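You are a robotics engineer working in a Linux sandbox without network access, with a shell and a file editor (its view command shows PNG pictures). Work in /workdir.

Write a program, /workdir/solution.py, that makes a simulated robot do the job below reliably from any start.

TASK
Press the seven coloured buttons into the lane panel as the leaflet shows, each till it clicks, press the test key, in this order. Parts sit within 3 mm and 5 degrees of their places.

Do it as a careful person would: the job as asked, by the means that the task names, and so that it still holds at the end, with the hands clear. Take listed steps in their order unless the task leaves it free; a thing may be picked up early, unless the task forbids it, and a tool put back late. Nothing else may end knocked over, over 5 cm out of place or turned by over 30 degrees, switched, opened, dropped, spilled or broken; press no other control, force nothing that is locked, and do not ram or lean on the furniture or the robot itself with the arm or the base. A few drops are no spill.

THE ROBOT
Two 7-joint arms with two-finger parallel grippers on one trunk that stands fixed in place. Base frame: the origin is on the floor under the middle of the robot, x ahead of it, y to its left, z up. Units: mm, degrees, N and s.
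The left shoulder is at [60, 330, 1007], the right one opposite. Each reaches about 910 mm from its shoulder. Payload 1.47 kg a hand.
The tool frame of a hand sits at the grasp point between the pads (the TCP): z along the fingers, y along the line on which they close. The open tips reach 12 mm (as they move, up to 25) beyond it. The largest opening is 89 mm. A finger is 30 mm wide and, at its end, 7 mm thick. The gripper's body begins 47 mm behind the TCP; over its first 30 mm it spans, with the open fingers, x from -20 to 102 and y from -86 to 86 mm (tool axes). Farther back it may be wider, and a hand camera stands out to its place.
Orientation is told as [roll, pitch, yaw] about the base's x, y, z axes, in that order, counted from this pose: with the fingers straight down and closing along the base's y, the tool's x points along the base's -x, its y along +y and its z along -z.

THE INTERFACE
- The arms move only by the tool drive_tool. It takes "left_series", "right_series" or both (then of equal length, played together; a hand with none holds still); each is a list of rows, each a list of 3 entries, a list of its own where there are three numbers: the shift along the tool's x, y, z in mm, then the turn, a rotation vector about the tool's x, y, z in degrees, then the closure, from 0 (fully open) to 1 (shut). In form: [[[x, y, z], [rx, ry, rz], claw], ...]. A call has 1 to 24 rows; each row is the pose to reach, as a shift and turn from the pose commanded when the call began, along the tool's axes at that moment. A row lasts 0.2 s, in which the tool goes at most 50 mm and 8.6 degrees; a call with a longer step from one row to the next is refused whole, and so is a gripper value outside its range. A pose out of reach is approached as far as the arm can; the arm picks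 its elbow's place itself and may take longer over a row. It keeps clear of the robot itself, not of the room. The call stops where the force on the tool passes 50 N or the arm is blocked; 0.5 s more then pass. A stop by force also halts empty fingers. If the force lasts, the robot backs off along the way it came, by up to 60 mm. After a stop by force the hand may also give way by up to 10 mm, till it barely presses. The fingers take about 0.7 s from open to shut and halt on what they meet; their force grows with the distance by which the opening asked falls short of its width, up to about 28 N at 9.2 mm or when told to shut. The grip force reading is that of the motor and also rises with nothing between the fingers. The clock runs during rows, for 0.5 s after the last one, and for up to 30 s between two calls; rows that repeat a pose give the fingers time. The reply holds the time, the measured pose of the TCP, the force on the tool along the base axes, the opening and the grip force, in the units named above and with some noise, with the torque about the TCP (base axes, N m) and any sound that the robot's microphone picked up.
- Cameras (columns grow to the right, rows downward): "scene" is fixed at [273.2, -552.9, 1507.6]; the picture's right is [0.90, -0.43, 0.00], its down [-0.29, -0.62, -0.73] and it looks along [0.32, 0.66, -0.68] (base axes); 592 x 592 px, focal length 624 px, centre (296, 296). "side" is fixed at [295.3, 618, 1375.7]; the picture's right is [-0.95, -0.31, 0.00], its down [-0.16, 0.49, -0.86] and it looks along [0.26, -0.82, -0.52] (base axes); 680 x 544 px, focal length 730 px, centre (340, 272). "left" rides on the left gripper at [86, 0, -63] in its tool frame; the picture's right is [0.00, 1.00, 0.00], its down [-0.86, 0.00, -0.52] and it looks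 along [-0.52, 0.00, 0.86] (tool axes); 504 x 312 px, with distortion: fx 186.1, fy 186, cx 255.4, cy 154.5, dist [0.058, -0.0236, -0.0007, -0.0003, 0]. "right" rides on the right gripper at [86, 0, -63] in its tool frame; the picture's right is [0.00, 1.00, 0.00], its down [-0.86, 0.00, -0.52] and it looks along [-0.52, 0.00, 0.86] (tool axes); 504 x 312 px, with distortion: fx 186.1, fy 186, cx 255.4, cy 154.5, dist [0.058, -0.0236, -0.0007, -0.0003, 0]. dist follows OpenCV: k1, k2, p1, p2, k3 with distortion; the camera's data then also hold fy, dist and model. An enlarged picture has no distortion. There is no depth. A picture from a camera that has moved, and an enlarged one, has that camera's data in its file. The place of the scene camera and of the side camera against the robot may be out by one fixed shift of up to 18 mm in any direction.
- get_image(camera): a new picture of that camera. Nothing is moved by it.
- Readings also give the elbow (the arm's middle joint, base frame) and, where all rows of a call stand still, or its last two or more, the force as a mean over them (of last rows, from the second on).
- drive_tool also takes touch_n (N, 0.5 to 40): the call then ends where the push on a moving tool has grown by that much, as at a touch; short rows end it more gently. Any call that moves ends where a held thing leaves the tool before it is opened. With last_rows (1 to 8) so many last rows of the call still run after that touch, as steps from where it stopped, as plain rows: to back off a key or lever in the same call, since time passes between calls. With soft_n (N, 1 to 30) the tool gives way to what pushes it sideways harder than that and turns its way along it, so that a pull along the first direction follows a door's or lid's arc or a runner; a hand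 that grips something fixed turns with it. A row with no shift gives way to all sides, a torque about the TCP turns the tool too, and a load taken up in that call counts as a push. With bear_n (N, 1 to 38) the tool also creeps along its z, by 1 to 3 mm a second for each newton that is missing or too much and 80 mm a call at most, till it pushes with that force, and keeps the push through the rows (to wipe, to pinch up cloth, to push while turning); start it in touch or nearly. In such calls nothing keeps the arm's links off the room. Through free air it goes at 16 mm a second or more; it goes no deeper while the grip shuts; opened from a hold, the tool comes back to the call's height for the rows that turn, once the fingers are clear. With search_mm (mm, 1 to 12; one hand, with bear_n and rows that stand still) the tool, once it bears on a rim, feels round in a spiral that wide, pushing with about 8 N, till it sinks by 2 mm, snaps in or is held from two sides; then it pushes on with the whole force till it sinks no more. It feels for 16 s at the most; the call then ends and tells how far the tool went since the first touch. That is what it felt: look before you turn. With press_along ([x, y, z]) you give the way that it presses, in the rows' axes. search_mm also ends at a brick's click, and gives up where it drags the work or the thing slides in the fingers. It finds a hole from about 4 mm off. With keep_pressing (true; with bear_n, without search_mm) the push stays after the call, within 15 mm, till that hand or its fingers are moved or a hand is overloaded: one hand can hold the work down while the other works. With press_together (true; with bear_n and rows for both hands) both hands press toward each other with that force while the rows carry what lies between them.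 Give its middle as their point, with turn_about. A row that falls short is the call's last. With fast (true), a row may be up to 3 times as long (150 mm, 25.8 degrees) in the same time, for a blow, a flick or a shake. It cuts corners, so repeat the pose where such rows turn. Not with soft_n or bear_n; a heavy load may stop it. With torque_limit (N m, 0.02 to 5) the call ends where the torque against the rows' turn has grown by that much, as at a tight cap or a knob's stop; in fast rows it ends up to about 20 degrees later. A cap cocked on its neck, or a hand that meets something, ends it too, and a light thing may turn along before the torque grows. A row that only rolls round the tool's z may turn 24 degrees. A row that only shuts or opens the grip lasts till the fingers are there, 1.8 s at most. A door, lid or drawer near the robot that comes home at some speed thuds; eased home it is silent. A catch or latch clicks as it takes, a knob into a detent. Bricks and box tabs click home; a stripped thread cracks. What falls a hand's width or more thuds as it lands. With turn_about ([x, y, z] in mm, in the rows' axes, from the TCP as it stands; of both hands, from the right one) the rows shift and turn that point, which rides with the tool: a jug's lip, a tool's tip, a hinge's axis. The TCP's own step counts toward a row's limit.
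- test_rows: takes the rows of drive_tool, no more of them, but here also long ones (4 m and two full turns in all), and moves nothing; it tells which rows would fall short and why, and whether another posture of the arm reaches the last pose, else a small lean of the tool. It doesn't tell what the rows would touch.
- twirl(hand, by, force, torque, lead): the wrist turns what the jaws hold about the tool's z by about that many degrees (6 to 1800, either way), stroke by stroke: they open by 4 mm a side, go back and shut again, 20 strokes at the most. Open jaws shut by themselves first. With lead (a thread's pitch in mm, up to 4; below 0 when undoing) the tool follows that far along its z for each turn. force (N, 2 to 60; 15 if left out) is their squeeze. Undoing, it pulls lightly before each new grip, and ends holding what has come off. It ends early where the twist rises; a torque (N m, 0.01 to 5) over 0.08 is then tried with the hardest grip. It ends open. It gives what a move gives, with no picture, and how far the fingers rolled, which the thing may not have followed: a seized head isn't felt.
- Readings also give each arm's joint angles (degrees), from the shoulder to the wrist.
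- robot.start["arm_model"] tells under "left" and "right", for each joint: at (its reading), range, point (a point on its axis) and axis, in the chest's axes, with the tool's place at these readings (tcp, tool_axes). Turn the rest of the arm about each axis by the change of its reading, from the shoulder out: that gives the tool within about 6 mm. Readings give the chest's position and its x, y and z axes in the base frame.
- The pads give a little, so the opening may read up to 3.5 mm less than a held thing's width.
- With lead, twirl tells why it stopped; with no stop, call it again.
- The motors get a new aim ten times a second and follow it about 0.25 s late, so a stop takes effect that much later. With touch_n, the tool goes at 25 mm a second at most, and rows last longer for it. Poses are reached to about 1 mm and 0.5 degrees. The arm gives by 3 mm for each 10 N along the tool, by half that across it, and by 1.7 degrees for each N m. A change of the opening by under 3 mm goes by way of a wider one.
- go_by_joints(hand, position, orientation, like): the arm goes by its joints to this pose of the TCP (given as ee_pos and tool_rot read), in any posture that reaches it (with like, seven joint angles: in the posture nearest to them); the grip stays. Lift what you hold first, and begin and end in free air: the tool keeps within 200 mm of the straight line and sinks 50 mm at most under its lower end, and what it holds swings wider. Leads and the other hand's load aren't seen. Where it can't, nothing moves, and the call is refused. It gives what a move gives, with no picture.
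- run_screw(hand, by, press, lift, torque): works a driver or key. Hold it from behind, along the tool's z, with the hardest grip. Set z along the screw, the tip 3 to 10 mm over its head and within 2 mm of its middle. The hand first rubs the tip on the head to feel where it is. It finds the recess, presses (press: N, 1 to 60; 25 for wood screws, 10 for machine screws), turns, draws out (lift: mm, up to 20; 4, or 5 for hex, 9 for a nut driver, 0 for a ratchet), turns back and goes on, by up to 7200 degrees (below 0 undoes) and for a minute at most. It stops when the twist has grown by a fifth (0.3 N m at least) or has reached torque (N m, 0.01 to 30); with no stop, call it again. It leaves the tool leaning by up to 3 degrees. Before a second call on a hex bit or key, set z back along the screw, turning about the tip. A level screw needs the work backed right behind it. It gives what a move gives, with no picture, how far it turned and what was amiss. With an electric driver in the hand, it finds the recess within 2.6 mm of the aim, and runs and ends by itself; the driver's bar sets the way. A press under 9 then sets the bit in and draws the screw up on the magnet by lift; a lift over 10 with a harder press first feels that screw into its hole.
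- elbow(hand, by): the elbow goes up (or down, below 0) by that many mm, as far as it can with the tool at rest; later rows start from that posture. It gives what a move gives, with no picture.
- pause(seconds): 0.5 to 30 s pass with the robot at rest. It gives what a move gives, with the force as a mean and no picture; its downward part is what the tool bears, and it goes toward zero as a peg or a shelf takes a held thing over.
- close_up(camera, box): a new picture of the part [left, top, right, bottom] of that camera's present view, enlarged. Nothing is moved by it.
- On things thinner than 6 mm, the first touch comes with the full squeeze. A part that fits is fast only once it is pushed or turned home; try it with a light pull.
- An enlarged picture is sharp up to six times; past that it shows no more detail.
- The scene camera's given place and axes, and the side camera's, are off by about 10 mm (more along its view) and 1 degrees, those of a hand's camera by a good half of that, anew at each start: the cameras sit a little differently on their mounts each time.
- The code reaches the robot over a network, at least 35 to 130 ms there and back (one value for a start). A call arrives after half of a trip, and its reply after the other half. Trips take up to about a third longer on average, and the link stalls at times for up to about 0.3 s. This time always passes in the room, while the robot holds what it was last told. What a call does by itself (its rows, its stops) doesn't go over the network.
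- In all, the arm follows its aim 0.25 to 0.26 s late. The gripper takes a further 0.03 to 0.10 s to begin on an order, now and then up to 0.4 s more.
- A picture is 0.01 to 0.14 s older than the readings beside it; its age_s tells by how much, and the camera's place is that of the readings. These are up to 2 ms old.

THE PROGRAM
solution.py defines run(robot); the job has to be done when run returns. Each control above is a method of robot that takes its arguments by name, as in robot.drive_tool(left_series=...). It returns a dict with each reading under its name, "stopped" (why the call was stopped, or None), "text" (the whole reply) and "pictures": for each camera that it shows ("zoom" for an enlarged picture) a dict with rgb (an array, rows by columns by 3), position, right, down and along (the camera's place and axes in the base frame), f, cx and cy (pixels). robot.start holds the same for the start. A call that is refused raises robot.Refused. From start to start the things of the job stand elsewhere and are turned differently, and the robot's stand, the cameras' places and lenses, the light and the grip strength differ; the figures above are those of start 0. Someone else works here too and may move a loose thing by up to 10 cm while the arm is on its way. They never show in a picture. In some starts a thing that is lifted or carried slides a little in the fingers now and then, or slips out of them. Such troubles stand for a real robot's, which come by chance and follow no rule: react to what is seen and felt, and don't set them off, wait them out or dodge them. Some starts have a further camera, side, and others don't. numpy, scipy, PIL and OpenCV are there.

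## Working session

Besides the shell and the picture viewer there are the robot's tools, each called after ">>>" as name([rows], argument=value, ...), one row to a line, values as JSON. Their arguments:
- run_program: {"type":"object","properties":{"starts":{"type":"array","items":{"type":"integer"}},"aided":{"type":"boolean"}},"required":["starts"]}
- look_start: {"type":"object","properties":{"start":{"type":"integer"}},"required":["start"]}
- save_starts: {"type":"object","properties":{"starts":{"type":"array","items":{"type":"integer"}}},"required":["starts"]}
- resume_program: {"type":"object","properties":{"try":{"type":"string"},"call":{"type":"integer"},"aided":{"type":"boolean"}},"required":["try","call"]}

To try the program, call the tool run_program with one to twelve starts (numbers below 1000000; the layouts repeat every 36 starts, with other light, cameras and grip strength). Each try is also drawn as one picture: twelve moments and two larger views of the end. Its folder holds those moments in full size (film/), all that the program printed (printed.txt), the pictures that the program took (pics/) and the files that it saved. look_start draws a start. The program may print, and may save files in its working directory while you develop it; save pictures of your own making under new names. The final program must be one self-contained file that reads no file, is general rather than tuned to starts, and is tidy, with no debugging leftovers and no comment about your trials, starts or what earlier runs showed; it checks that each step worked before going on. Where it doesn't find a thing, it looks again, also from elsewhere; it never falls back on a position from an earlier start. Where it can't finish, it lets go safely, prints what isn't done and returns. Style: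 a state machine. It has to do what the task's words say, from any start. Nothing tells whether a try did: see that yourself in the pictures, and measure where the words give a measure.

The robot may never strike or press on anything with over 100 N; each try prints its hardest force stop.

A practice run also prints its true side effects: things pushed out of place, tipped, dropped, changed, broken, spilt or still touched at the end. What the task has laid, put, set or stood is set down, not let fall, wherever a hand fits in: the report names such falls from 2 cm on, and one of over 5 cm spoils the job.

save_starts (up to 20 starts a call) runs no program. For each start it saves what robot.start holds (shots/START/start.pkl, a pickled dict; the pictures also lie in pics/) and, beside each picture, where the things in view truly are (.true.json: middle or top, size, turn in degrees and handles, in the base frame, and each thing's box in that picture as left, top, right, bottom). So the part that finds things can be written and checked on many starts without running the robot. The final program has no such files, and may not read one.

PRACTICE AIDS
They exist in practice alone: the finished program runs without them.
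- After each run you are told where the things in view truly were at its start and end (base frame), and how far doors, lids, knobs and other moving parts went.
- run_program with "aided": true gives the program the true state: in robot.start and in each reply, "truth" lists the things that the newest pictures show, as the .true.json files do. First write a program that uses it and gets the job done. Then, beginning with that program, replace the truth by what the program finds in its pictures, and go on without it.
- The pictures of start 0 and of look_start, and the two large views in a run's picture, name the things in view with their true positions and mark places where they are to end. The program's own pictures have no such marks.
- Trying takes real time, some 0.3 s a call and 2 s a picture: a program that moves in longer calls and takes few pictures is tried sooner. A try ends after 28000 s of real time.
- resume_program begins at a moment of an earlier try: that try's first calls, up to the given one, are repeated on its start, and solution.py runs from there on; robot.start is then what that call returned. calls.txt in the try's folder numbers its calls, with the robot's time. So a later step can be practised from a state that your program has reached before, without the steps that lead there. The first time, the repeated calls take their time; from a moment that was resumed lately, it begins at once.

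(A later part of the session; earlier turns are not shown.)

```bash
cd /workdir/mine; cat b_vision.py c_things.py
```

```text
# ---------------------------------------------------------------- pictures

def blur(image, sigma):
    return cv2.GaussianBlur(np.float32(image), (0, 0), sigma)


def disc(radius):
    return cv2.getStructuringElement(cv2.MORPH_ELLIPSE, (2 * radius + 1,) * 2)


def sample(image, pixels):
    """The colours of an image at a grid of pixels; NaN outside it."""
    return cv2.remap(image, pixels.astype(np.float32), None, cv2.INTER_LINEAR, borderValue=[np.nan] * 3)


class View:
    """A picture and the pose of the camera that took it."""

    def __init__(self, picture, mount=np.eye(4)):
        axes = Rotation.from_matrix(np.c_[picture["right"], picture["down"], picture["along"]]).as_matrix()
        self.nominal = frame(axes, picture["position"])
        self.camera = self.nominal @ mount
        self.lens = np.array([[picture["f"], 0, picture["cx"] - .5], [0, picture["f"], picture["cy"] - .5], [0, 0, 1]])
        self.image = np.asarray(picture["rgb"], np.float32) + 12

    @property
    def eye(self):
        return self.camera[:3, 3]

    def project(self, points, camera=None):
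        seen = within(self.camera if camera is None else camera, points) @ self.lens.T
        return seen[..., :2] / np.maximum(seen[..., 2:], 1)

    def scale(self, point):
        """Pixels to a millimetre at a point."""
        return self.lens[0, 0] / max(within(self.camera, point)[2], 50)

    def without_fingers(self):
        """Blanks the wedge at the foot of the picture that the hand itself fills."""
        rows, columns = np.indices(self.image.shape[:2])
        right, down = (columns - self.lens[0, 2]) / self.lens[0, 0], (rows - self.lens[1, 2]) / self.lens[1, 1]
        self.image[(down > .02) & (np.abs(right) < .25 + 1.3 * down) | (down > .6)] = np.nan
        return self

    def flatten(self, plane, half, pitch):
        """The log of the picture as it falls on a plane, and the matrix from those pixels to the base frame."""
        to_base = plane @ shift(-half[0], -half[1], 0) @ np.diag([pitch, pitch, 1, 1])
        size = [int(2 * h / pitch) + 1 for h in half]
        grid = np.dstack([*np.meshgrid(*map(np.arange, size)), np.zeros(size[::-1])])
        sigma = .4 * pitch * self.scale(plane[:3, 3])
        return np.log(sample(blur(self.image, sigma) if sigma > 1.5 else self.image, self.project(apply(to_base, grid)))), to_base

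    def contour(self, outline, pose):
        """The points of a model's outline, with their pixels and normals in the picture."""
        points, tangents = outline(within(pose, self.eye))
        pixels = self.project(apply(pose, points))
        along = self.project(apply(pose, points + tangents * .01)) - pixels
        return points, pixels, along[:, ::-1] * [1, -1] / (np.linalg.norm(along, axis=1, keepdims=True) + 1e-12)

    def edges(self, outline, pose, reach):
        """The edges that lie within `reach` mm of an outline: its points, their pixels, normals and weights."""
        points, pixels, normals = self.contour(outline, pose)
        reach = max(reach * self.scale(pose[:3, 3]), 2)
        steps = np.arange(-math.ceil(reach) - 3, math.ceil(reach) + 3.1, .5)
        lines = pixels[:, None] + steps[:, None] * normals[:, None]
        profile = sum(sample(self.image, lines + side * normals[:, None, ::-1] * [1, -1]) for side in (-1.5, 0, 1.5))
        profile /= np.nan_to_num(profile, nan=384).mean((1, 2), keepdims=True)
        slope = np.nan_to_num(np.linalg.norm(gaussian_filter1d(profile, 2, axis=1, order=1), axis=2))
        inner = slope[:, 1:-1]
        peaks = (inner > slope[:, :-2]) & (inner >= slope[:, 2:]) & (np.abs(steps[1:-1]) <= reach)
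        best = (peaks * np.sqrt(inner) * np.exp(-(steps[1:-1] / reach) ** 2)).argmax(1)
        before, top, after = (slope[np.arange(len(best)), best + k] for k in range(3))
        offsets = steps[best + 1] + .25 * (after - before) / np.maximum(2 * top - before - after, 1e-9)
        found = points, pixels + offsets[:, None] * normals, normals, top ** 2 / (top ** 2 + .006 ** 2)
        return [part[peaks.any(1)] for part in found]

    def misses(self, edges, pose, camera=None):
        points, pixels, normals, weights = edges
        return ((self.project(apply(pose, points), camera) - pixels) * normals).sum(1) * weights


def fit(views, outline, pose, leeway, reaches):
    """Move a model onto the edges in the views; `leeway` is how far it may well be off, in its own mm and degrees."""
    def moved(change):
        return pose @ nudge(change * leeway)

    def misses(change):
        trial = moved(change)
        return np.concatenate([view.misses(edges, trial) for view, edges in zip(views, found)])

    change = np.zeros(6)
    for reach in reaches:
        found = [view.edges(outline, moved(change), reach) for view in views]
        miss = misses(change)
        slopes = np.column_stack([(misses(change + step) - miss) * 1e3 for step in np.eye(6) * 1e-3])
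        step = np.zeros(6)
        for _ in range(4):
            trusted = slopes.T / (1 + ((miss + slopes @ step) / (.5 + reach)) ** 2)
            step = -np.linalg.solve(trusted @ slopes + np.eye(6), trusted @ miss + change)
        change += step
    return moved(change)


def circles(middles, radius):
    """The outline of equal circles in a plane."""
    points, tangents = circle(radius)
    return lambda eye: (np.vstack([points + middle for middle in middles]), np.vstack([tangents] * len(middles)))


def match(view, planes, half, pattern):
    """The best likeness to a pattern of brightness (3 mm a pixel) on any of the planes, and its pose there."""
    results = []
    for plane in planes:
        flat, to_base = view.flatten(plane, half, 3)
        grey = flat.mean(2)
        grain = np.indices(grey.shape).sum(0) % 2 * np.where(np.isfinite(grey), .02, .3)
        scores = cv2.matchTemplate(np.float32(np.nan_to_num(grey, nan=4.7) + grain), blur(pattern, 1), cv2.TM_CCOEFF_NORMED)
        _, score, _, corner = cv2.minMaxLoc(scores)
        middle = corner + np.subtract(pattern.shape[::-1], 1) / 2
        results.append((score, frame(plane[:3, :3], apply(to_base, [*middle, 0]))))
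    return max(results, key=lambda result: result[0])


def pattern_grid(half_x, half_y):
    return np.dstack(np.meshgrid(np.arange(-half_x, half_x + 1, 3), np.arange(-half_y, half_y + 1, 3)))


def spotted(grid, middles, radius):
    return np.linalg.norm(grid[:, :, None] - middles[:, :2], axis=3).min(2) < radius


# ---------------------------------------------------------------- panel, holder and leaflet

def find_panel(view, planes, half):
    """How well the panel's seven dark rings show on the best of the given planes, and the panel's pose."""
    score, pose = match(view, planes, half, ~spotted(pattern_grid(120, 57), HOLES, RING))
    return score, fit([view], circles(HOLES, RING), pose, np.array([20, 20, 20, 3, 3, 3]), (4, 3, 2, 1, 1))


def calibrate(views, poses):
    """The camera's true seat on its mount and the panel's pose, from views that show the panel at the given poses."""
    found = [view.edges(circles(HOLES, RING), pose, 1) for view, pose in zip(views, poses)]

    def solution(change):
        return nudge(change[:6] * [6, 6, 6, 1, 1, 1]), poses[0] @ nudge(change[6:] * [30, 30, 30, 5, 5, 5])

    def misses(change):
        mount, panel = solution(change)
        return np.concatenate([view.misses(edges, panel, view.nominal @ mount) for view, edges in zip(views, found)] + [change])

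    result = least_squares(misses, least_squares(misses, np.zeros(12)).x, loss="cauchy", f_scale=.5)
    if np.percentile(np.abs(result.fun), 80) > 1:
        raise Setback("the views of the panel do not agree")
    return solution(result.x)


def find_holder(views, site):
    """The pose of the dark block's middle, or None."""
    grid = pattern_grid(120, 72)
    pattern = (np.abs(grid) > HOLDER[:2]).any(2) - .7 * spotted(grid, POCKETS, 9)

    def search(view, middle, yaws, half):
        return *match(view, [middle @ spin(0, 0, yaw) for yaw in yaws], half, pattern), view

    top = site @ shift(-50, -230, 2 * HOLDER[2])
    score, pose, view = max((search(view, top, range(-90, 90, 10), (260, 260)) for view in views), key=lambda found: found[0])
    if score < .6:
        return None
    pose = search(view, pose, range(-6, 7, 2), (140, 90))[1]
    return fit([view], circles(POCKETS, 9), pose, np.array([5, 5, 0, 0, 0, 2]), (7, 4, 2)) @ shift(0, 0, -HOLDER[2])


def find_board(views, board):
    """The pose of the leaflet's board: of the planes board(away, yaw), the one where the views' print coincides."""
    def greys(place):
        return [view.flatten(board(*place), (BOARD[0], 420), 4)[0].mean(2) for view in views]

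    def discord(place):
        prints = [np.tanh((blur(grey, .7) - blur(grey, 1.6)) / .03)[45:-45] for grey in greys(place)]
        return -np.nansum([a * b for a, b in itertools.combinations(prints, 2)])

    rough = min(itertools.product(range(80, 300, 8), range(-20, 21, 5)), key=discord)
    options = {"xatol": .3, "fatol": 10, "initial_simplex": np.add(rough, [(0, 0), (4, 0), (0, 2)])}
    place = minimize(discord, rough, method="Nelder-Mead", options=options).x
    paper = np.array([grey[:, first:first + 9].max(1) for grey in greys(place) for first in range(30, 66, 3)])
    rises = np.nansum(np.tanh((paper[:, 2:] - paper[:, :-2]) / .2), axis=0)
    width = BOARD[1] // 2
    return board(*place) @ shift(0, 4 * (rises[:-width] - rises[width:]).argmax() + 4 + BOARD[1] - 420, 0)


# ---------------------------------------------------------------- buttons

def table_colour(logs):
    """The log colour of the bright, grey part of a picture."""
    pixels = logs[np.isfinite(logs[..., 0])]
    colourful = np.ptp(pixels, axis=1)
    grey = pixels[colourful <= max(.15, np.percentile(colourful, 20))]
    return np.median(grey[grey.mean(1) >= np.median(grey.mean(1))], axis=0)


def likeness(tints):
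    """For log colours relative to the table's, how like each cap they are (0 to 1, along the last axis)."""
    off = tints[..., None, :] - np.log(list(TINTS.values()))
    shade = off @ SHADE
    hue = ((off - shade[..., None] * SHADE) ** 2).sum(-1)
    return np.nan_to_num(np.exp(-(hue / .13 ** 2 + (shade / [.2 if name == "white" else .4 for name in COLOURS]) ** 2) / 2))


class Spot(NamedTuple):
    """A place on the table where a button seems to be."""
    strength: float
    place: np.ndarray
    colour: str


def cap_strengths(view, plane):
    """For each place on a plane and each colour, how much more it shows there than round about; NaN out of view."""
    flat, to_base = view.flatten(plane, (330, 440), 2.5)
    tints = flat - table_colour(flat)
    bare = (np.ptp(tints, axis=2) < .12) & (tints.mean(2) > -.35)
    light = blur(np.where(bare, tints.mean(2), 0), 10) / (blur(bare, 10) + .01)
    maps = blur(likeness(tints - light[..., None]), .8)
    beside = np.array([np.roll(maps, offset, (0, 1)) for offset in np.rint(circle(8, 20)[0][:, :2]).astype(int)])
    corner, line = np.sort(beside, axis=0)[-5], np.minimum(beside[:10], beside[10:]).max(0)
    strengths = cv2.filter2D(maps, -1, disc(4) / disc(4).sum()) - np.maximum(corner, line)
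    strengths[cv2.dilate(np.uint8(np.isnan(flat[..., 0])), disc(8)) > 0] = np.nan
    return strengths, to_base


def spots(views, plane, sees):
    """The patches that have a cap's size and colour in the views that show their place."""
    maps, (to_base, *_) = zip(*(cap_strengths(view, plane) for view in views))
    known = np.fmax(maps, 0)
    near = [cv2.dilate(strengths, disc(4)) for strengths in known]
    total = blur(known.sum(0), 2)
    found = []
    for row, column, kind in np.argwhere((total == cv2.dilate(total, disc(6))) & (total > .08)):
        place = apply(to_base, [column, row, 0])
        votes = [best[row, column, kind] for view, strengths, best in zip(views, maps, near)
                 if np.isfinite(strengths[row, column, kind]) and sees(view.eye, place)]
        found.append(Spot(sum(votes) / (len(votes) + .5) - .1 * (COLOURS[kind] == "black"), place, COLOURS[kind]))
    return [spot for spot in found if spot.strength > .05]


def in_sight(points, eye):
    """Which points of a button are not hidden by the button itself from an eye."""
    rays = points[:, None] + np.geomspace(.5, 36, 20)[:, None] * (eye - points)[:, None] / np.linalg.norm(eye)
    return (np.hypot(rays[..., 0], rays[..., 1]) > np.interp(rays[..., 2], *PROFILE.T[::-1], 0, 0) - .4).all(1)


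def button_outline(eye):
    """The silhouette of a button and the edges of its ring, as seen from an eye in its own frame."""
    ring, round_ring = circle(1, 48)
    radii, heights = PROFILE.T
    outward, upward = np.diff(heights), -np.diff(radii)
    lever = outward * radii[1:] - upward * (eye[2] - heights[1:])
    facing = outward[:, None] * (ring @ eye) > lever[:, None]
    shown = (facing[1:] != facing[:-1]) | (facing[1:] & (np.abs(heights[1:-1, None] - 1.5) < 2))
    points = [(ring * radii[1:-1, None, None] + UP * heights[1:-1, None, None])[shown]]
    tangents = [round_ring[shown.nonzero()[1]]]
    for band, side in itertools.product(np.flatnonzero(np.abs(lever) < outward * math.hypot(*eye[:2])), (1, -1)):
        azimuth = math.atan2(eye[1], eye[0]) + side * math.acos(lever[band] / outward[band] / math.hypot(*eye[:2]))
        a, b = PROFILE[band:band + 2] @ [[math.cos(azimuth), math.sin(azimuth), 0], UP]
        count = round(np.linalg.norm(b - a) / 1.4)
        points.append(a + np.outer(np.linspace(0, 1, 2 * count + 1)[1::2], b - a))
        tangents.append(np.tile(unit(b - a), (count, 1)))
    points, tangents = np.vstack(points), np.vstack(tangents)
    shown = in_sight(points, eye)
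    return points[shown], tangents[shown]


def head_outline(eye):
    """The same for a button whose stem is in a hole."""
    points, tangents = button_outline(eye)
    return points[points[:, 2] > 1], tangents[points[:, 2] > 1]


def button_skin(eye):
    """Points on the side of a button that is in view."""
    ring = circle(1, 24)[0]
    bands = np.array([(5, 17, 78), (9, 16, 63), (11.6, 13, 0), (11.6, 9, 0), (11.6, 5, 0), (10, 0, -90), (8, -5, 0), (8, -12, 0), (4, -18, -90)])
    points = np.vstack([ring * radius + UP * height for radius, height, _ in bands])
    normals = np.vstack([ring * math.cos(slope) + UP * math.sin(slope) for slope in np.radians(bands[:, 2])])
    return points[(normals @ unit(eye) > .25) & in_sight(points, eye)]


class Closeup:
    """A view prepared for weighing poses of a button near a place."""

    def __init__(self, view, place):
        self.view, self.scale = view, view.scale(place)
        logs = np.log(view.image)
        self.likes = np.float32(likeness(logs - table_colour(logs[::4, ::4])))
        smooth = blur(logs, max(.8, .22 * self.scale))
        slopes = (cv2.Sobel(smooth, -1, 1, 0) + 1j * cv2.Sobel(smooth, -1, 0, 1)) * self.scale / 8
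        self.sharp = np.float32(np.dstack([(slopes ** 2).real.sum(2), (slopes ** 2).imag.sum(2), (np.abs(slopes) ** 2).sum(2)]))
        self.soft = blur(self.sharp, .6 * self.scale)

    def support(self, field, pose, shifts=np.zeros((1, 2)), outline=button_outline):
        """For each shift in the picture, the length of the outline along which edges run, and its whole length."""
        _, pixels, normals = self.view.contour(outline, pose)
        crowding = np.exp(-((pixels[:, None] - pixels) ** 2).sum(2) / (1.7 * self.scale) ** 2).sum(1)
        cosine, sine, power = np.moveaxis(sample(field, pixels + shifts[:, None]), 2, 0)
        right, down = np.float32(normals.T)
        along = np.nan_to_num((cosine * (right ** 2 - down ** 2) + sine * 2 * right * down) / (power + .035 ** 2))
        return along @ (3 / crowding), (3 / crowding).sum()

    def hues(self, pose, shifts=np.zeros((1, 2))):
        """For each shift and colour, how many points of the cap show it less those of the stem that do; and the cap's count."""
        points = button_skin(within(pose, self.view.eye))
        pixels = np.clip(self.view.project(apply(pose, points)) + shifts[:, None], 0, np.subtract(self.likes.shape[1::-1], 1)).astype(int)
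        cap = points[:, 2] > 3
        signs = np.where(cap[:, None], 1, [-1.5 * (name not in ("white", "black")) for name in COLOURS])
        return (self.likes[pixels[..., 1], pixels[..., 0]] * signs).sum(1), cap.sum()

    def guesses(self, poses, colour, reach=14):
        """Each pose moved, at its height, to where it suits the picture best, with its merit."""
        ticks = np.arange(-reach, reach + .1, 1.4) * self.scale
        shifts = np.array(list(itertools.product(ticks, ticks)))
        for pose in poses:
            (borne, length), (hues, count) = self.support(self.soft, pose, shifts), self.hues(pose, shifts)
            merit = borne - .3 * length + .5 * (hues[:, COLOURS.index(colour)] - .2 * count)
            pixel = self.view.project(pose[:3, 3]) + shifts[merit.argmax()]
            ray = self.view.camera[:3, :3] @ np.linalg.solve(self.view.lens, [*pixel, 1])
            yield merit.max(), frame(pose[:3, :3], self.view.eye + ray * (pose[2, 3] - self.view.eye[2]) / ray[2])


class Sighting(NamedTuple):
    """A button's pose, how well its outline (in sum, and as a share in the worst view) and its colour are borne out."""
    pose: np.ndarray
    shape: float
    support: float
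    hue: float
    colour: str | None

    @property
    def merit(self):
        return self.shape + .5 * self.hue


def sight(closeups, guess, leeway, outline=button_outline):
    """A guess at a button's pose, fitted to the views and judged by them."""
    pose = fit([closeup.view for closeup in closeups], outline, guess, np.array(leeway), (3, 2, 1.2, .7, .5))
    borne, length = np.array([np.r_[closeup.support(closeup.sharp, pose, outline=outline)] for closeup in closeups]).T
    hues, count = map(sum, zip(*(closeup.hues(pose) for closeup in closeups)))
    colour = COLOURS[hues.argmax()] if hues.max() > 2 + .08 * count else None
    return Sighting(pose, (borne - .3 * length).sum(), (borne / length).min(), hues.max() - .2 * count, colour)


def best_sighting(closeups, guesses, table):
    """The guess that suits the views best, taken as upright or flat on the table where it may be."""
    best = max((sight(closeups, guess, (4, 4, 4, 6, 6, 0)) for guess in guesses), key=lambda sighting: sighting.merit)
    for tilt, leeway in ((0, (4, 4, .3, 0, 0, 0)), (90, (.3, 4, 4, 6, 0, 0))):
        flat = resting(tilt, heading(best.pose[:3, 2]), apply(best.pose, 9 * UP), table)
        if angle(flat[:3, 2], best.pose[:3, 2]) < 20 and distance(flat, best.pose) < 4:
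            flat = sight(closeups, flat, leeway)
            best = flat if flat.merit > .75 * best.merit else best
    return best


def recognise(closeup, spot, table, heights):
    """The button near a spot, however it rests on the table or at heights above it."""
    plumb = [resting(tilt, 0, spot.place, table + height) for tilt in (0, 180) for height in heights]
    leaning = [resting(tilt, azimuth, spot.place, table + height)
               for tilt in (90, 125, 153) for azimuth in range(0, 360, 15) for height in heights[::2]]
    guesses = [*closeup.guesses(plumb, spot.colour), *sorted(closeup.guesses(leaning, spot.colour), key=lambda guess: -guess[0])[:5]]
    return best_sighting([closeup], [pose for _, pose in guesses], table)


def in_fingers(view, expected):
    """The held button's pose: it may have slid or swivelled between the pads, which a view from its end does not show."""
    closeup = Closeup(view, expected[:3, 3])
    if angle(view.eye - expected[:3, 3], expected[:3, 2]) < 28:
        return sight([closeup], expected, (.7, .7, .2, .3, .5, 0))
    guesses = [expected @ shift(across, 0, 9 - slide) @ spin(0, swivel, 0) @ shift(0, 0, -9)
               for across, slide, swivel in itertools.product((0, -4, 4), (0, 4), (0, -14, 14))]
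    sightings = [sight([closeup], guess, (1, 1, .7, 1, 5, 0)) for guess in guesses]
    best = max(sightings, key=lambda sighting: sighting.shape)
    return best if best.shape > 1.1 * sightings[0].shape else sightings[0]
```

```bash
cd /workdir/mine; cat z_dev.py lg.sh jl.py sm.py ed.py; python jl.py 018 130 105 135
```

```text
# ======== dev wrapper
import time,pickle,traceback,builtins
np.set_printoptions(precision=1,suppress=True,linewidth=200)
LOG=open('log.txt','w'); TR={}; NOW=[0]; DATA=[]; NC=[0]; JOB=[None]
def log(*a): builtins.print(*a,file=LOG,flush=True)
def print(*a):
    a=[str(x) for x in a]
    log('!!',*a)
    if 'done' in a[0] or 'All seven' in a[0]: builtins.print(*a)
import re,collections
TESTS=collections.Counter(); JL=[]; LAST=[None]
_cg=Hand.can_go
def cg(h,*p): LAST[0]=[h.coordinates(q) for q in (h.pose,*p)]; return _cg(h,*p)
Hand.can_go=cg
class Spy:
    def __init__(s,r): s.r=r; s.start=r.start; s.Refused=r.Refused; s.upd(r.start)
    def upd(s,r):
        NOW[0]=r.get('t',NOW[0])
        for t in r.get('truth',[]):
            TR[t['name']]=t
    def __getattr__(s,n):
        def f(**k):
            try: r=getattr(s.r,n)(**k)
            except s.Refused as e: log('     call',NC[0],n,'REFUSED',str(e)[:150]); raise
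            NC[0]+=1; s.upd(r)
            st=r.get('stopped') or ''
            if (st and 'as much as was asked' not in st) or r.get('heard') not in(None,'snap','click'): log('     call',NC[0],n,st[:110],'heard',r.get('heard'))
            if n=='test_rows' and 'fall short' in r['text']:
                why=re.sub(r'.*?row \d+: ([^;(]*).*',r'\1',r['text'],flags=re.S); TESTS[list(k)[0][0]+' '+why]+=1
                JL.append((NC[0],'fail',list(k)[0][:-7],why,LAST[0]))
            if n in('drive_tool','go_by_joints','elbow'):
                for h in JOB[0].hands:
                    if h.side+'_series' in k or k.get('hand')==h.side: JL.append((NC[0],n,h.side,r[h.side+'_joint angles'],r[h.side+'_ee_pos'],r[h.side+'_tool_rot'],r[h.side+'_elbow']))
            if n=='close_up':
                h=[h for h in JOB[0].hands if h.side==k['camera']][0]
                DATA.append(dict(tag=STATE[0],call=NC[0],side=h.side,pic=r['pictures']['zoom'],pose=h.pose.copy(),mount=h.mount.copy(),panel=h.panel,truth=dict(TR),seated=JOB[0].seated,grip=JOB[0].grip))
            return r
        return f
STATE=['']
def tcol(j): return TR.get(COLOURS[min(j.seated,6)]+' lane button')
def wrap_state(n):
    f=getattr(Job,n)
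    def g(j):
        STATE[0]=n; t=time.process_time(); log(f'[{NC[0]} {NOW[0]:.0f}s] {n} {COLOURS[min(j.seated,6)]} {j.hand.side} tries {j.tries}')
        try: r=f(j)
        finally:
            if TESTS: log('     tests failed',dict(TESTS)); TESTS.clear()
        if n=='find_panel': log('   panel',j.world.panel[:3,3])
        if n=='calibrate':
            for h in j.hands:
                if h.panel is not None: log('  ',h.side,'key',apply(h.panel,[90,-30,4]),TR.get('test key',{}).get('centre'),'tilt',round(angle(h.panel[:3,2],UP),2),round(heading(-h.panel[:3,2]),2),'mount',h.mount[:3,3],turn_vector(h.mount[:3,:3]))
        if n=='survey':
            W=j.world; log('   board',within(W.site,j.board[:3,3]),round(heading(j.board[:3,1])-90),'true',within(W.site,TR['leaflet']['centre']) if 'leaflet' in TR else None,TR.get('leaflet',{}).get('yaw'),'holder',W.solids['holder'][0][:3,3],round(heading(W.solids['holder'][0][:3,0])),TR.get('button holder',{}).get('centre'))
            log('   spots',[(s.colour,round(float(s.strength),2),s.place[:2].round().astype(int).tolist()) for s in sorted(j.spots,key=lambda s:-s.strength)[:11]])
        if n in('locate','approach') and tcol(j): log('   err',j.button[:3,3]-tcol(j)['centre'],'tilt',tcol(j)['tilt'])
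        if n=='choose' and j.plan: p=j.plan; log('   plan',p.hand.side,'follow',p.follow,'cost',round(p.cost),'take',p.hand.coordinates(p.take),'put',p.hand.coordinates(p.put),'grip',p.grip[:3,3])
        if n=='grasp': log('   gap',j.hand.gap,'grip',j.grip[:3,3])
        if time.process_time()-t>8: log('   cpu',round(time.process_time()-t))
        return r
    g.__name__=n; setattr(Job,n,g)
for n in 'find_panel calibrate measure_board survey locate choose approach grasp carry set_down insert check_hole advance test put_aside recover finish'.split(): wrap_state(n)
def wrap_fn(n,show):
    f=globals()[n]
    def g(*a,**k):
        r=f(*a,**k); log('    ',n,*show(r,*a)); return r
    globals()[n]=g
wrap_fn('best_sighting',lambda r,*a:(r.colour,round(float(r.support),2),r.pose[:3,3],'tilt',round(angle(r.pose[:3,2],UP)),round(heading(r.pose[:3,2]))))
def _sf(r,v,e):
    h=JOB[0].hand; t=tcol(JOB[0])
    return (round(float(r.support),2),within(h.pose,r.pose[:3,3]),'exp',within(h.pose,e[:3,3]),'true',within(h.pose,t['centre']) if t else None,'swivel',round(angle(r.pose[:3,2],e[:3,2]),1))
wrap_fn('in_fingers',_sf)
_fp=find_panel
def find_panel(v,p,h):
    r=_fp(v,p,h); TESTS[f'fp{r[0]:.2f}']+=1; return r
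_feel=Hand.feel
def feel(h,pose,force,step):
    e0=h.pose.copy(); r=_feel(h,pose,force,step); j=JOB[0]
    log('     feel',force,r,'rest',within(pose,h.pose[:3,3]),'F',h.force@h.pose[:3,:3],h.heard,('hole',within(j.hole,apply(h.pose,j.grip[:3,3]))) if STATE[0]=='insert' else ''); return r
Hand.feel=feel
_route=Job.route
def route(j,h,goal,points=EMPTY_HAND):
    r=_route(j,h,goal,points)
    JL.append((NC[0],'fail',h.side,'route',[[h.coordinates(p) for p in r or []]]))
    if r is None: log('     no route',h.side,h.coordinates(h.pose),h.coordinates(goal),'rooms',round(j.world.room(h,[h.pose],points),1),round(j.world.room(h,[goal],points),1))
    return r
Job.route=route
def run(robot):
    t=time.time()
    try:
        JOB[0]=Job(Spy(robot)); JOB[0].run()
    except Exception: log(traceback.format_exc()); raise
    finally:
        pickle.dump(DATA,open('data.pkl','wb')); pickle.dump(JL,open('joints.pkl','wb')); log('END',NOW[0],'calls',NC[0],'real',round(time.time()-t),'cpu',round(time.process_time()))
#!/bin/bash
# lg.sh run start from to
awk -v a=$3 -v b=$4 '/^\[/{c=substr($1,2)+0} c>=a&&c<=b' /workdir/runs/$1_start$2/log.txt | cut -c1-${5:-210}
from sw import *
np.set_printoptions(precision=0,suppress=True,linewidth=200)
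J=pickle.load(open(f'/workdir/runs/{sys.argv[1]}_start{sys.argv[2]}/joints.pkl','rb'))
for j in J:
    if int(sys.argv[3])<=j[0]<=int(sys.argv[4]):
        if j[1]=='fail':
            if j[3]!='route': print(j[0],'FAIL',j[2][0],j[3][:40],j[4][-1])
        else: print(j[0],j[1][:2],j[2][0],np.array(j[3]),np.array(j[4]),np.array(j[5]),np.array(j[6]),round(swivel(j[2],j[3])))
import sys,glob,re,collections
for f in sorted(glob.glob(f'/workdir/runs/{sys.argv[1]}_*/log.txt')):
    L=open(f).read().split('\n'); print('==',f.split('/')[-2],L[-2][:80])
    ev=[];call=''
    for l in L:
        if l.startswith('['): call=l.split()[0][1:]; st=l.split()[2]
        if l.startswith('!!') and 'All seven' not in l: ev.append(call+':'+l[3:].replace(' button','').replace(' the ',' ')[:60])
        elif l.strip().startswith('call '): ev.append('<'+l.strip()[5:].replace('drive_tool','').replace('stopped in row','r')[:90]+'>')
        elif l.startswith('[') and st in('set_down','put_aside','check_hole'): ev.append(call+':'+st)
        elif 'feel 5 True' in l and st=='insert': ev.append('rim')
        elif 'Traceback' in l: ev.append('CRASH '+L[-4])
    print('  ',' | '.join(ev)[:int(sys.argv[2]) if len(sys.argv)>2 else 900])
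    b=[l for l in L if l.startswith('   board')]
    if b and len(sys.argv)>3: print(b[0][:90])
def sub(f,a,b,n=1):
    s=open(f).read(); assert a in s,(f,a); open(f,'w').write(s.replace(a,b) if n==0 else s.replace(a,b,n))
def between(f,a,b,new):
    s=open(f).read(); i=s.index(a); j=s.index(b,i) if b else len(s); open(f,'w').write(s[:i]+new+s[j:])
106 dr r [ 22.  43.  21.  86.   8.  48. 102.] [535. 117. 820.] [  2. -21. 109.] [ 272. -221. 1189.] 14
107 dr r [ 18.  54.  20.  71.  24.  62. 128.] [560. 114. 817.] [ 32. -21.  65.] [ 306. -228. 1143.] 16
109 dr r [ 19.  54.  19.  71.  24.  62. 128.] [556. 119. 811.] [ 30. -20.  66.] [ 303. -227. 1139.] 16
110 dr r [ 19.  54.  19.  71.  24.  62. 128.] [557. 120. 811.] [ 31. -20.  66.] [ 304. -227. 1139.] 16
111 dr r [ 19.  54.  20.  71.  24.  61. 128.] [556. 120. 811.] [ 31. -21.  66.] [ 306. -228. 1141.] 16
112 dr r [ 21.  56.  19.  71.  24.  59. 128.] [547. 134. 787.] [ 31. -20.  66.] [ 307. -220. 1128.] 16
113 dr r [ 21.  56.  19.  71.  24.  59. 128.] [547. 134. 787.] [ 31. -20.  66.] [ 307. -220. 1128.] 16
114 dr r [ 21.  56.  19.  72.  24.  58. 128.] [546. 135. 787.] [ 31. -20.  65.] [ 307. -217. 1129.] 16
115 dr r [ 21.  56.  19.  71.  24.  58. 128.] [546. 135. 786.] [ 31. -20.  66.] [ 304. -216. 1131.] 16
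116 dr r [ 21.  56.  19.  72.  24.  58. 128.] [546. 134. 786.] [ 31. -20.  66.] [ 304. -216. 1131.] 16
117 dr r [ 21.  53.  19.  71.  24.  61. 129.] [546. 134. 822.] [ 31. -20.  66.] [ 298. -222. 1146.] 15
119 dr r [ 60.  33.   6.  98. -28.  35. 119.] [364. 247. 840.] [-18.  10. 144.] [ 157. -152. 1224.] 3
120 dr r [ 74.  48.   1.  78. -46.  54. 103.] [338. 301. 814.] [ -0.  36. 180.] [ 126.  -86. 1164.] 1
122 dr r [ 74.  51.   0.  79. -48.  50. 106.] [337. 298. 780.] [  -1.   36. -180.] [ 129.  -80. 1150.] 0
123 dr r [ 74.  50.   1.  79. -48.  50. 105.] [338. 300. 782.] [  -1.   36. -180.] [ 129.  -79. 1152.] 0
124 dr r [ 74.  51.   1.  79. -47.  50. 105.] [337. 299. 781.] [  -0.   36. -180.] [ 130.  -77. 1153.] 0
125 dr r [ 74.  52.   0.  78. -48.  50. 106.] [337. 299. 774.] [  -0.   36. -180.] [ 131.  -77. 1149.] 0
126 dr r [ 74.  52.   0.  78. -48.  50. 106.] [337. 299. 774.] [  -0.   36. -180.] [ 131.  -77. 1149.] 0
127 dr r [ 74.  52.   0.  78. -48.  50. 106.] [338. 299. 774.] [  -0.   36. -180.] [ 130.  -79. 1148.] 0
128 dr r [ 76.  49.   1.  80. -47.  52. 106.] [321. 299. 795.] [  -0.   36. -180.] [ 122.  -85. 1162.] 1
130 dr r [ 76.  49.   1.  80. -47.  52. 106.] [322. 299. 795.] [  -0.   36. -180.] [ 122.  -85. 1162.] 1
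131 dr r [ 76.  48.   1.  80. -47.  52. 106.] [321. 299. 796.] [  -0.   36. -180.] [ 122.  -85. 1166.] 1
133 dr r [ 76.  48.   1.  80. -47.  52. 106.] [321. 299. 796.] [  -0.   36. -180.] [ 122.  -85. 1166.] 1
134 dr r [ 76.  48.   1.  80. -47.  52. 106.] [321. 299. 796.] [  -0.   36. -180.] [ 122.  -85. 1166.] 1
```

```bash
cd /workdir/mine; ./lg.sh 018 130 90 142 260; sed -n '126,136p' /workdir/runs/018_start130/calls.txt | cut -c1-300; tail -30 /workdir/runs/018_start130/log.txt | cut -c1-200
```

```text
[99 122s] locate red right tries 0
     best_sighting red 0.91 [531.9 137.7 758.3] tilt 151 167
   err [ 0.9  0.7 -0.7] tilt 151
[103 131s] choose red right tries 1
   plan right follow 2 cost 18 take [546.9 133.5 785.8  30.5  21.4 289.2] put [337.9 300.2 773.9  -0.  -36.  180. ] grip [12.1  0.  29.1]
   cpu 12
[104 131s] approach red right tries 1
     best_sighting red 0.87 [531.7 138.  759. ] tilt 152 168
   err [ 0.7  1.  -0. ] tilt 151
[108 152s] grasp red right tries 1
     feel 5 False rest [-0.1 -0.5 -0.5] F [-0.4 -0.5 -0.3]  
   gap 15.9 grip [12.2  0.  28.3]
[117 166s] carry red right tries 1
[120 175s] set_down red right tries 1
     in_fingers 0.83 [12.9 -0.5 28.7] exp [12.2  0.  28.3] true [12.6 -0.  28.7] swivel 1.0
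     feel 2.5 True rest [ 4.3 -0.1 -6.4] F [ 1.  -0.4  0.2]  
!! set_down: the right hand did not get through (None)
[128 186s] recover red right tries 2
!! recover: the right hand did not get through (None)
[131 190s] recover red right tries 3
!! recover: the right hand did not get through (None)
[134 194s] recover red right tries 4
!! recover: the right hand did not get through (None)
[137 198s] recover red right tries 5
!! recover: the right hand did not get through (None)
[140 201s] recover red right tries 6
!! recover: the right hand did not get through (None)
126 183.7 s drive_tool
127 185.2 s drive_tool
128 186.4 s drive_tool
129 188.0 s pause
130 189.3 s drive_tool
131 190.1 s drive_tool
132 191.7 s pause
133 193.1 s drive_tool
134 193.9 s drive_tool
135 195.5 s pause
136 196.9 s drive_tool
!! recover: the right hand did not get through (None)
[155 220s] recover red right tries 11
!! recover: the right hand did not get through (None)
[158 224s] recover red right tries 12
!! recover: the right hand did not get through (None)
[161 227s] recover red right tries 13
!! recover: the right hand did not get through (None)
[164 231s] recover red right tries 14
!! recover: the right hand did not get through (None)
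[167 235s] recover red right tries 15
!! recover: the right hand did not get through (None)
[170 238s] recover red right tries 16
!! recover: the right hand did not get through (None)
[173 242s] recover red right tries 17
!! recover: the right hand did not get through (None)
[176 246s] recover red right tries 18
!! recover: the right hand did not get through (None)
[179 250s] recover red right tries 19
!! recover: the right hand did not get through (None)
[182 253s] recover red right tries 20
!! recover: the right hand did not get through (None)
[185 257s] recover red right tries 21
!! recover: the right hand did not get through (None)
[188 261s] recover red right tries 22
!! recover: the right hand did not get through (None)
[191 264s] recover red right tries 23
!! recover: the right hand did not get through (None)
[194 268s] finish red right tries 24
!! Not done: the red button, the white button, the green button, the yellow button, the blue button, the black button, the orange button, the test key
END 277.1 calls 198 real 222 cpu 33
```

```bash
cd /workdir/mine; for s in 124 130; do grep -n -B6 -A8 'check_hole' /workdir/runs/016_start$s/log.txt | cut -c1-200; echo; done; grep -h 'feel 16' /workdir/runs/016_*/log.txt | cut -c1-140 | head -80
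```

```text
122-   gap 23.6 grip [-0.8  0.  28.6]
123-[274 437s] carry black left tries 1
124-[276 444s] insert black left tries 1
125-     in_fingers 0.84 [-0.9  0.5 29.1] exp [-0.8 -0.  28.6] true [-1.7  0.1 28.5] swivel 0.2
126-     feel 5 False rest [ 0.5 -0.8  0.1] F [-0.3  2.2 -0.1]  ('hole', array([-0.5,  1. ,  9.8]))
127-     feel 16 True rest [ 0.1 -0.4 -5.9] F [ 0.4  1.5 -0.1]  ('hole', array([-0.5,  0.7, -0.2]))
128:[285 460s] check_hole black left tries 1
129-     feel 16 True rest [-0.3 -0.  -6. ] F [ 0.3  1.1 -1.4]  
130-[301 492s] advance black left tries 1
131-[301 492s] locate orange left tries 0
132-     best_sighting orange 0.8 [501.9 143.8 758. ] tilt 0 0
133-   err [ 0.9 -0.2  0. ] tilt 0
134-[308 500s] choose orange left tries 1
135-   plan right follow 0 cost -9 take [501.9 143.8 786.5   0.    0.  105. ] put [522.4 269.9 825.3   0.  -54.9 105. ] grip [-0.   0.  28.5]
136-[312 508s] locate orange right tries 1

151-   gap 23.4 grip [-8.7  0.  29.6]
152-[332 520s] carry black right tries 1
153-[334 524s] insert black right tries 1
154-     in_fingers 0.76 [-9.   0.3 30.3] exp [-8.7  0.  29.6] true [-9.8 -0.2 29.6] swivel 0.6
155-     feel 5 False rest [-0.8 -0.   1.2] F [1.7 0.4 0.7]  ('hole', array([ 0.4, -0.4,  8.7]))
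156-     feel 16 False rest [ 2.2  0.1 -6.4] F [ -2.8   1.2 -10.7]  ('hole', array([-0.7, -0.4,  0.8]))
157:[342 538s] check_hole black right tries 1
158-     feel 16 False rest [ 0.   0.6 -5.7] F [ -7.    1.3 -11.3]  
159-[355 558s] advance black right tries 1
160-[355 558s] locate orange right tries 0
161-     best_sighting orange 0.84 [596.  121.8 758. ] tilt 0 0
162-   err [1.  0.8 0. ] tilt 0
163-[359 561s] choose orange right tries 1
164-   plan right follow 0 cost 0 take [596.1 121.5 789.9  23.2   6.2 255. ] put [519.8 270.5 827.3   6.3 -31.6 192.1] grip [12.7  0.  29.2]
165-[360 561s] approach orange right tries 1

     feel 16 True rest [-0.2 -0.1 -5.8] F [0.7 0.2 1.4] snap ('hole', array([-0.1,  0.4, -0.2]))
     feel 16 False rest [ 2.3 -1.2 -7.2] F [  3.1   2.6 -13.4] snap ('hole', array([-0.2,  0.9,  1.3]))
     feel 16 True rest [-0.2  0.1 -6. ] F [-0.6 -0.3  0. ] snap ('hole', array([ 0.1,  0.2, -0. ]))
     feel 16 True rest [ 0.7 -0.2 -6.9] F [4.5 0.8 2.7] snap ('hole', array([-0.5,  0.1,  0.9]))
     feel 16 False rest [ 0.6 -0.4 -6.9] F [-3.4  2.5 -8.9]  ('hole', array([-1. ,  0.7,  0.9]))
     feel 16 False rest [ 0.8  0.4 -6.7] F [ -6.2   4.  -13.1] snap 
     feel 16 True rest [-0.4  0.1 -6.3] F [-0.2 -0.9 -0.7] snap ('hole', array([0.2, 0.1, 0.3]))
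     feel 16 False rest [-0.1 -0.2 -6. ] F [ -3.3   4.4 -11.6] snap ('hole', array([-0.3,  0.1, -0. ]))
     feel 16 True rest [ 0.3  0.1 -6.5] F [ 0.5 -1.1 -1.2] snap ('hole', array([-0.4,  0.2,  0.5]))
     feel 16 True rest [ 0.5 -0.2 -6.3] F [-0.7  2.2 -0.8] snap ('hole', array([-0.8, -0.2,  0.3]))
     feel 16 True rest [-0.3  0.1 -6.4] F [-0.6  1.  -1. ] snap ('hole', array([ 0.2, -0.4,  0.4]))
     feel 16 True rest [ 0.6 -0.  -6.7] F [ 0.3  0.3 -1.2] snap ('hole', array([-0.9,  0.1,  0.7]))
     feel 16 True rest [ 0.1 -0.2 -6. ] F [-1.7 -0.5 -0.6] snap ('hole', array([-0.2, -0.3,  0. ]))
     feel 16 True rest [-0.  -0.2 -5.9] F [ 0.3 -0.3 -0.8] snap ('hole', array([-0.4, -0.4, -0.1]))
     feel 16 False rest [ 1.6 -1.  -6.1] F [  0.7   1.6 -11.4] snap ('hole', array([-0.2,  0. ,  0.1]))
     feel 16 False rest [ 1.7 -1.  -6.3] F [ -2.8   1.8 -14.9] snap ('hole', array([-0.1,  0.5,  0.3]))
     feel 16 True rest [ 1.5  0.6 -8. ] F [ 0.1 -1.3 -1.1] snap ('hole', array([-0.8,  1.7,  2. ]))
     feel 16 True rest [-0.8  1.2 -7.4] F [ 1.6  1.2 -1.2] snap ('hole', array([-0.7,  1.2,  1.4]))
     feel 16 True rest [ 0.2  0.1 -6.2] F [ 0.1 -0.7 -0.6] snap ('hole', array([-0.1,  0.3,  0.2]))
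     feel 16 True rest [-0.1 -0.2 -6. ] F [-0.6 -0.7 -0.1] snap ('hole', array([-0.5,  0.4, -0. ]))
     feel 16 False rest [ 3.  -1.1 -5.7] F [  4.8   5.5 -13.4] snap ('hole', array([-0.1,  0.7,  0.2]))
     feel 16 True rest [ 0.2  0.1 -6. ] F [ 0.8  1.  -1.6] snap ('hole', array([-0.6,  0.5,  0. ]))
     feel 16 True rest [-1.2  0.1 -6.4] F [ 0.4  0.8 -0.7] snap ('hole', array([-0.4,  0. ,  0.5]))
     feel 16 True rest [ 1.1  0.7 -6.7] F [ 1.1  1.1 -1.2] snap ('hole', array([-0.3,  0.6,  0.7]))
     feel 16 True rest [-3.8  0.8 -5.1] F [-2.4  1.1  0.8] snap ('hole', array([-0.4,  0.1,  0.2]))
     feel 16 True rest [ 0.4 -0.3 -5.9] F [-0.5 -0.9 -1.4] snap ('hole', array([-0.5,  0.3, -0.1]))
     feel 16 True rest [-2.  -0.2 -6.5] F [ 0.5 -0.4 -1.3] snap ('hole', array([-1. ,  0.4,  0.7]))
     feel 16 True rest [ 0.1 -0.3 -5.9] F [-0.  -3.1 -1. ] snap ('hole', array([-0.6,  0.1, -0.1]))
     feel 16 True rest [ 0.2 -0.  -6.4] F [-0.5 -1.1  0.6] snap ('hole', array([-0.3,  0.9,  0.4]))
     feel 16 True rest [ 1.3  0.  -6.1] F [-2.3  0.2 -2.3] snap ('hole', array([ 0.1, -0.8,  0.3]))
     feel 16 True rest [-1.3  0.3 -4.4] F [-1.6  1.1 -0.3] snap ('hole', array([ 0.9, -1.1, -1.6]))
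     feel 16 True rest [-0.2 -0.2 -5.9] F [-0.5 -0.2  0.8] snap ('hole', array([-0.2, -0.2, -0.1]))
     feel 16 True rest [-0.1 -0.4 -5.7] F [-0.5  0.5 -1.5] snap ('hole', array([-0.2, -0.1, -0.3]))
     feel 16 True rest [-0.1  0.1 -5.9] F [-1.3  0.6 -1.4] snap ('hole', array([ 0.6, -0.6, -0.1]))
     feel 16 True rest [ 1.  -0.  -5.8] F [-0.2 -0.5 -1.1] snap ('hole', array([ 0.5, -0.5, -0.1]))
     feel 16 False rest [-0.1 -0.3 -6.1] F [ -4.3   2.5 -10.8] snap ('hole', array([0.4, 0.1, 0.1]))
     feel 16 True rest [ 0.4  0.2 -6.6] F [-0.9  0.  -0.8] snap ('hole', array([-0.1,  0.1,  0.6]))
     feel 16 True rest [ 0.3  0.7 -5.9] F [-0.7  0.2 -0.2] snap ('hole', array([ 0.2,  0.3, -0.1]))
     feel 16 False rest [-2.1 -0.3 -6.7] F [ -9.1   6.6 -10.6] snap ('hole', array([-0.3,  0.4,  1. ]))
     feel 16 False rest [-0.5  0.1 -7.1] F [ -4.5   3.  -14.3] snap ('hole', array([-0.8,  0.7,  1.1]))
     feel 16 True rest [ 0.5 -0.  -6.7] F [0.9 0.3 0.1] snap ('hole', array([-0.4, -0.3,  0.7]))
     feel 16 True rest [-0.2  0.1 -5.8] F [ 0.1 -0.4  0.2] snap ('hole', array([ 0.1, -0. , -0.2]))
     feel 16 True rest [-1.2  0.2 -6.2] F [-1.4  0.7 -0.3] snap ('hole', array([ 0.2, -0. ,  0.3]))
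     feel 16 True rest [ 1.6  0.  -6.1] F [ 1.1  1.  -1. ] snap ('hole', array([-0. , -0. ,  0.3]))
     feel 16 True rest [ 1.9  0.3 -6.7] F [ 1.2 -0.9 -0.4] snap ('hole', array([-0.3,  0. ,  1. ]))
     feel 16 True rest [ 0.3  0.2 -6.3] F [-2.1  1.6 -2. ] snap ('hole', array([-0.6,  0.1,  0.3]))
     feel 16 True rest [ 1.4  0.1 -7.3] F [ 0.3 -0.8 -1. ] snap ('hole', array([-1.3,  0.6,  1.3]))
     feel 16 True rest [-1.4  0.2 -7. ] F [1.2 2.3 0.3] snap ('hole', array([-0.8,  0.6,  1. ]))
     feel 16 True rest [ 0.1 -0.4 -5.9] F [ 0.4  1.5 -0.1]  ('hole', array([-0.5,  0.7, -0.2]))
     feel 16 True rest [-0.3 -0.  -6. ] F [ 0.3  1.1 -1.4]  
     feel 16 False rest [ 2.1  1.1 -6.4] F [-1.7  3.7 -9.7] snap ('hole', array([-0.8,  0.3,  0.4]))
     feel 16 True rest [-2.1  0.1 -6.4] F [ 1.  -0.9 -1.1] snap ('hole', array([0. , 0.3, 0.7]))
     feel 16 True rest [ 2.1  0.6 -6.2] F [ 1.7  0.2 -0.9] snap ('hole', array([-0.3,  0.3,  0.5]))
     feel 16 True rest [ 0.2 -0.2 -6.1] F [-2.5  2.  -0.7] snap ('hole', array([-0.2,  0.1,  0.1]))
     feel 16 False rest [ 0.6  0.3 -6.7] F [ -3.7   1.5 -11.5] snap ('hole', array([-0.6,  0.6,  0.7]))
     feel 16 True rest [ 3.1  0.2 -5.8] F [-0.5  0.4 -0.9] snap ('hole', array([-0.5,  0. ,  0.6]))
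     feel 16 False rest [ 2.2  0.1 -6.4] F [ -2.8   1.2 -10.7]  ('hole', array([-0.7, -0.4,  0.8]))
     feel 16 False rest [ 0.   0.6 -5.7] F [ -7.    1.3 -11.3]  
     feel 16 True rest [-2.1 -0.1 -6.3] F [-0.2 -0.2 -0.4] snap ('hole', array([0.1, 0.1, 0.6]))
     feel 16 True rest [-0.3 -0.  -5.8] F [-1.  -0.5 -0.2] snap ('hole', array([ 0.2,  0.4, -0.2]))
     feel 16 False rest [-0.1 -0.2 -5.2] F [ -3.3   3.7 -12.6] snap ('hole', array([ 0.3, -0.1, -0.8]))
     feel 16 True rest [-0.5 -0.1 -5.9] F [-0.3  0.2  1.1] snap ('hole', array([ 0.3, -0.4, -0.1]))
     feel 16 False rest [ 0.  -0.1 -5.7] F [ -3.7   3.3 -14.6] snap ('hole', array([ 0.3, -0.2, -0.3]))
     feel 16 True rest [-0.5 -0.1 -5.8] F [-1.6  0.1  0. ] snap ('hole', array([ 0.2,  0.1, -0.2]))
     feel 16 True rest [ 0.6 -0.  -5.7] F [-0.4  0.9 -0.6] snap ('hole', array([ 0.4, -0.5, -0.3]))
     feel 16 True rest [ 0.8 -0.1 -6.5] F [-0.1  0.7 -1. ] snap ('hole', array([-1.1,  0.1,  0.5]))
     feel 16 True rest [ 0.5  0.  -6.6] F [ 0.  -1.2 -1.1] snap ('hole', array([-1. , -1.2,  0.6]))
     feel 16 False rest [ 1.6 -0.8 -5.9] F [ -2.9  -1.  -11.8] snap ('hole', array([-0.1, -1.1, -0. ]))
     feel 16 True rest [-1.  -0.1 -6.7] F [-0.6  0.3  0.3] snap ('hole', array([-0.8,  0.3,  0.8]))
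     feel 16 True rest [ 1.   0.6 -7. ] F [1.  0.3 0. ] snap ('hole', array([-0.9,  1.5,  1. ]))
     feel 16 True rest [ 0.1 -0.2 -6.2] F [ 0.2 -0.1 -0.3] snap ('hole', array([-0.5, -1.4,  0.2]))
     feel 16 True rest [ 2.   0.1 -5.5] F [0.6 1.3 0.5] snap ('hole', array([-0.1,  0.5, -0.1]))
     feel 16 True rest [ 0.2 -0.1 -6. ] F [-0.4  0.1 -1. ] snap ('hole', array([-0.4, -0.3,  0. ]))
```

```bash
cd /workdir/mine; grep -E 'insert|feel|in_fingers|!!' /workdir/runs/018_start146/log.txt | cut -c1-170 | grep -v ladder | head -90
```

```text
     feel 5 False rest [-0.9  0.7 -0.7] F [-0.1  0.1 -0.4]  
[111 147s] insert red right tries 1
     in_fingers 0.81 [13.8 -0.3 29. ] exp [12.4 -0.  29.2] true [12.8 -0.3 29.9] swivel 0.8
     feel 5 True rest [-3.  -0.6 -7. ] F [ 0.3  1.1 -1.6]  ('hole', array([-0.7,  0. , 17.6]))
     feel 5 True rest [-3.9 -0.3 -7.9] F [ 0.5  0.9 -0.4]  ('hole', array([-0.5, -2.5, 18.8]))
     feel 5 True rest [-3.  -0.7 -6.8] F [-0.6  0.7 -0. ]  ('hole', array([-0.6,  1.9, 17.4]))
     feel 5 True rest [-4.1  0.2 -7.7] F [-1.   0.8  0.2]  ('hole', array([-2.1, -2.1, 18.7]))
     feel 5 False rest [-0.5 -0.6  0. ] F [ 0.1 -1.4  0.2]  ('hole', array([ 1. ,  0.7, 10.2]))
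     feel 5 False rest [-0.8 -0.8  0.2] F [ 0.6 -0.3 -0.3]  
[159 220s] insert white right tries 1
     in_fingers 0.69 [ 0.8  0.1 27.3] exp [-0.  0. 28.] true [-1.3  0.5 28.7] swivel 1.0
     feel 5 False rest [ 0.5  0.4 -0.6] F [ 3.   0.6 -1.6]  ('hole', array([-0. ,  0.7, 10.6]))
     feel 5 False rest [ 0.5 -0.1 -1.5] F [ 0.1 -0.1 -0.7]  
[191 269s] insert green right tries 1
     in_fingers 0.84 [ 0.7  0.6 28.4] exp [ 0.7  0.  28.9] true [ 0.5 -0.4 27.9] swivel 0.3
     feel 5 False rest [-0.5 -0.1 -0.9] F [ 1.1  0.5 -0.4]  ('hole', array([ 0.6, -0.2, 10.9]))
     feel 5 False rest [ 0.6  0.2 -0.6] F [ 0.9 -0.2 -0.7]  
[225 326s] insert yellow right tries 1
     in_fingers 0.83 [-7.7  0.3 30.1] exp [-8.9 -0.  29.4] true [-8.3 -0.  29.5] swivel 0.9
     feel 5 True rest [ 1.4 -1.  -6.6] F [ 0.   0.2 -0.3]  ('hole', array([-0.8, -0.8, 16.8]))
     feel 5 True rest [ 2.5 -0.4 -6.3] F [ 1.9  0.1 -0.7]  ('hole', array([ 0.9, -0.6, 16.7]))
     feel 5 True rest [ 2.  -0.7 -7.7] F [-0.1 -0.4 -1. ]  ('hole', array([-2.5,  0.7, 17.9]))
     feel 5 True rest [ 1.8 -0.8 -8. ] F [0.5 0.2 0.1]  ('hole', array([-0.6, -2.6, 18.2]))
     feel 5 False rest [-1.6 -0.1  1. ] F [-1.7 -2.4 -2. ]  ('hole', array([0.6, 0.5, 8.7]))
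     feel 5 False rest [ 0.5 -0.3 -1.2] F [-0.1  0.3  0.2]  
[284 414s] insert blue right tries 1
     in_fingers 0.81 [-0.8  0.4 29.7] exp [-0.7 -0.  28.5] true [-1.2  0.7 28.9] swivel 0.6
     feel 5 False rest [-1. -0.  1.] F [ 1.5 -0.1 -0.5]  ('hole', array([ 0.5, -0.4,  9. ]))
     feel 5 False rest [ 0.8 -0.2 -1.3] F [-0.9  0.1 -0.1]  
[316 464s] insert black right tries 1
     in_fingers 0.85 [-0.7  0.2 29.4] exp [-0.1 -0.  28.3] true [-1.4 -0.3 28.9] swivel 0.3
     feel 5 False rest [-0.5  0.7 -0.2] F [-0.1 -0.2  0. ]  ('hole', array([ 0.6,  0. , 10.2]))
     feel 5 False rest [-0.1 -0.1 -0.6] F [ 0.7  0.4 -0.2]  
[351 520s] insert orange right tries 1
     in_fingers 0.79 [ 0.3  0.8 28.7] exp [-0.5 -0.  28.6] true [-0.1 -0.3 28.1] swivel 0.3
     feel 5 False rest [ 0.4 -0.5  0.2] F [-0.4  0.8 -0.8]  ('hole', array([-0.3, -0.3,  9.8]))
     feel 7 True rest [ 0.6  0.2 -6.6] F [-0.3  0.5 -3.4] click 
!! All seven buttons clicked home and the test key is pressed.
```

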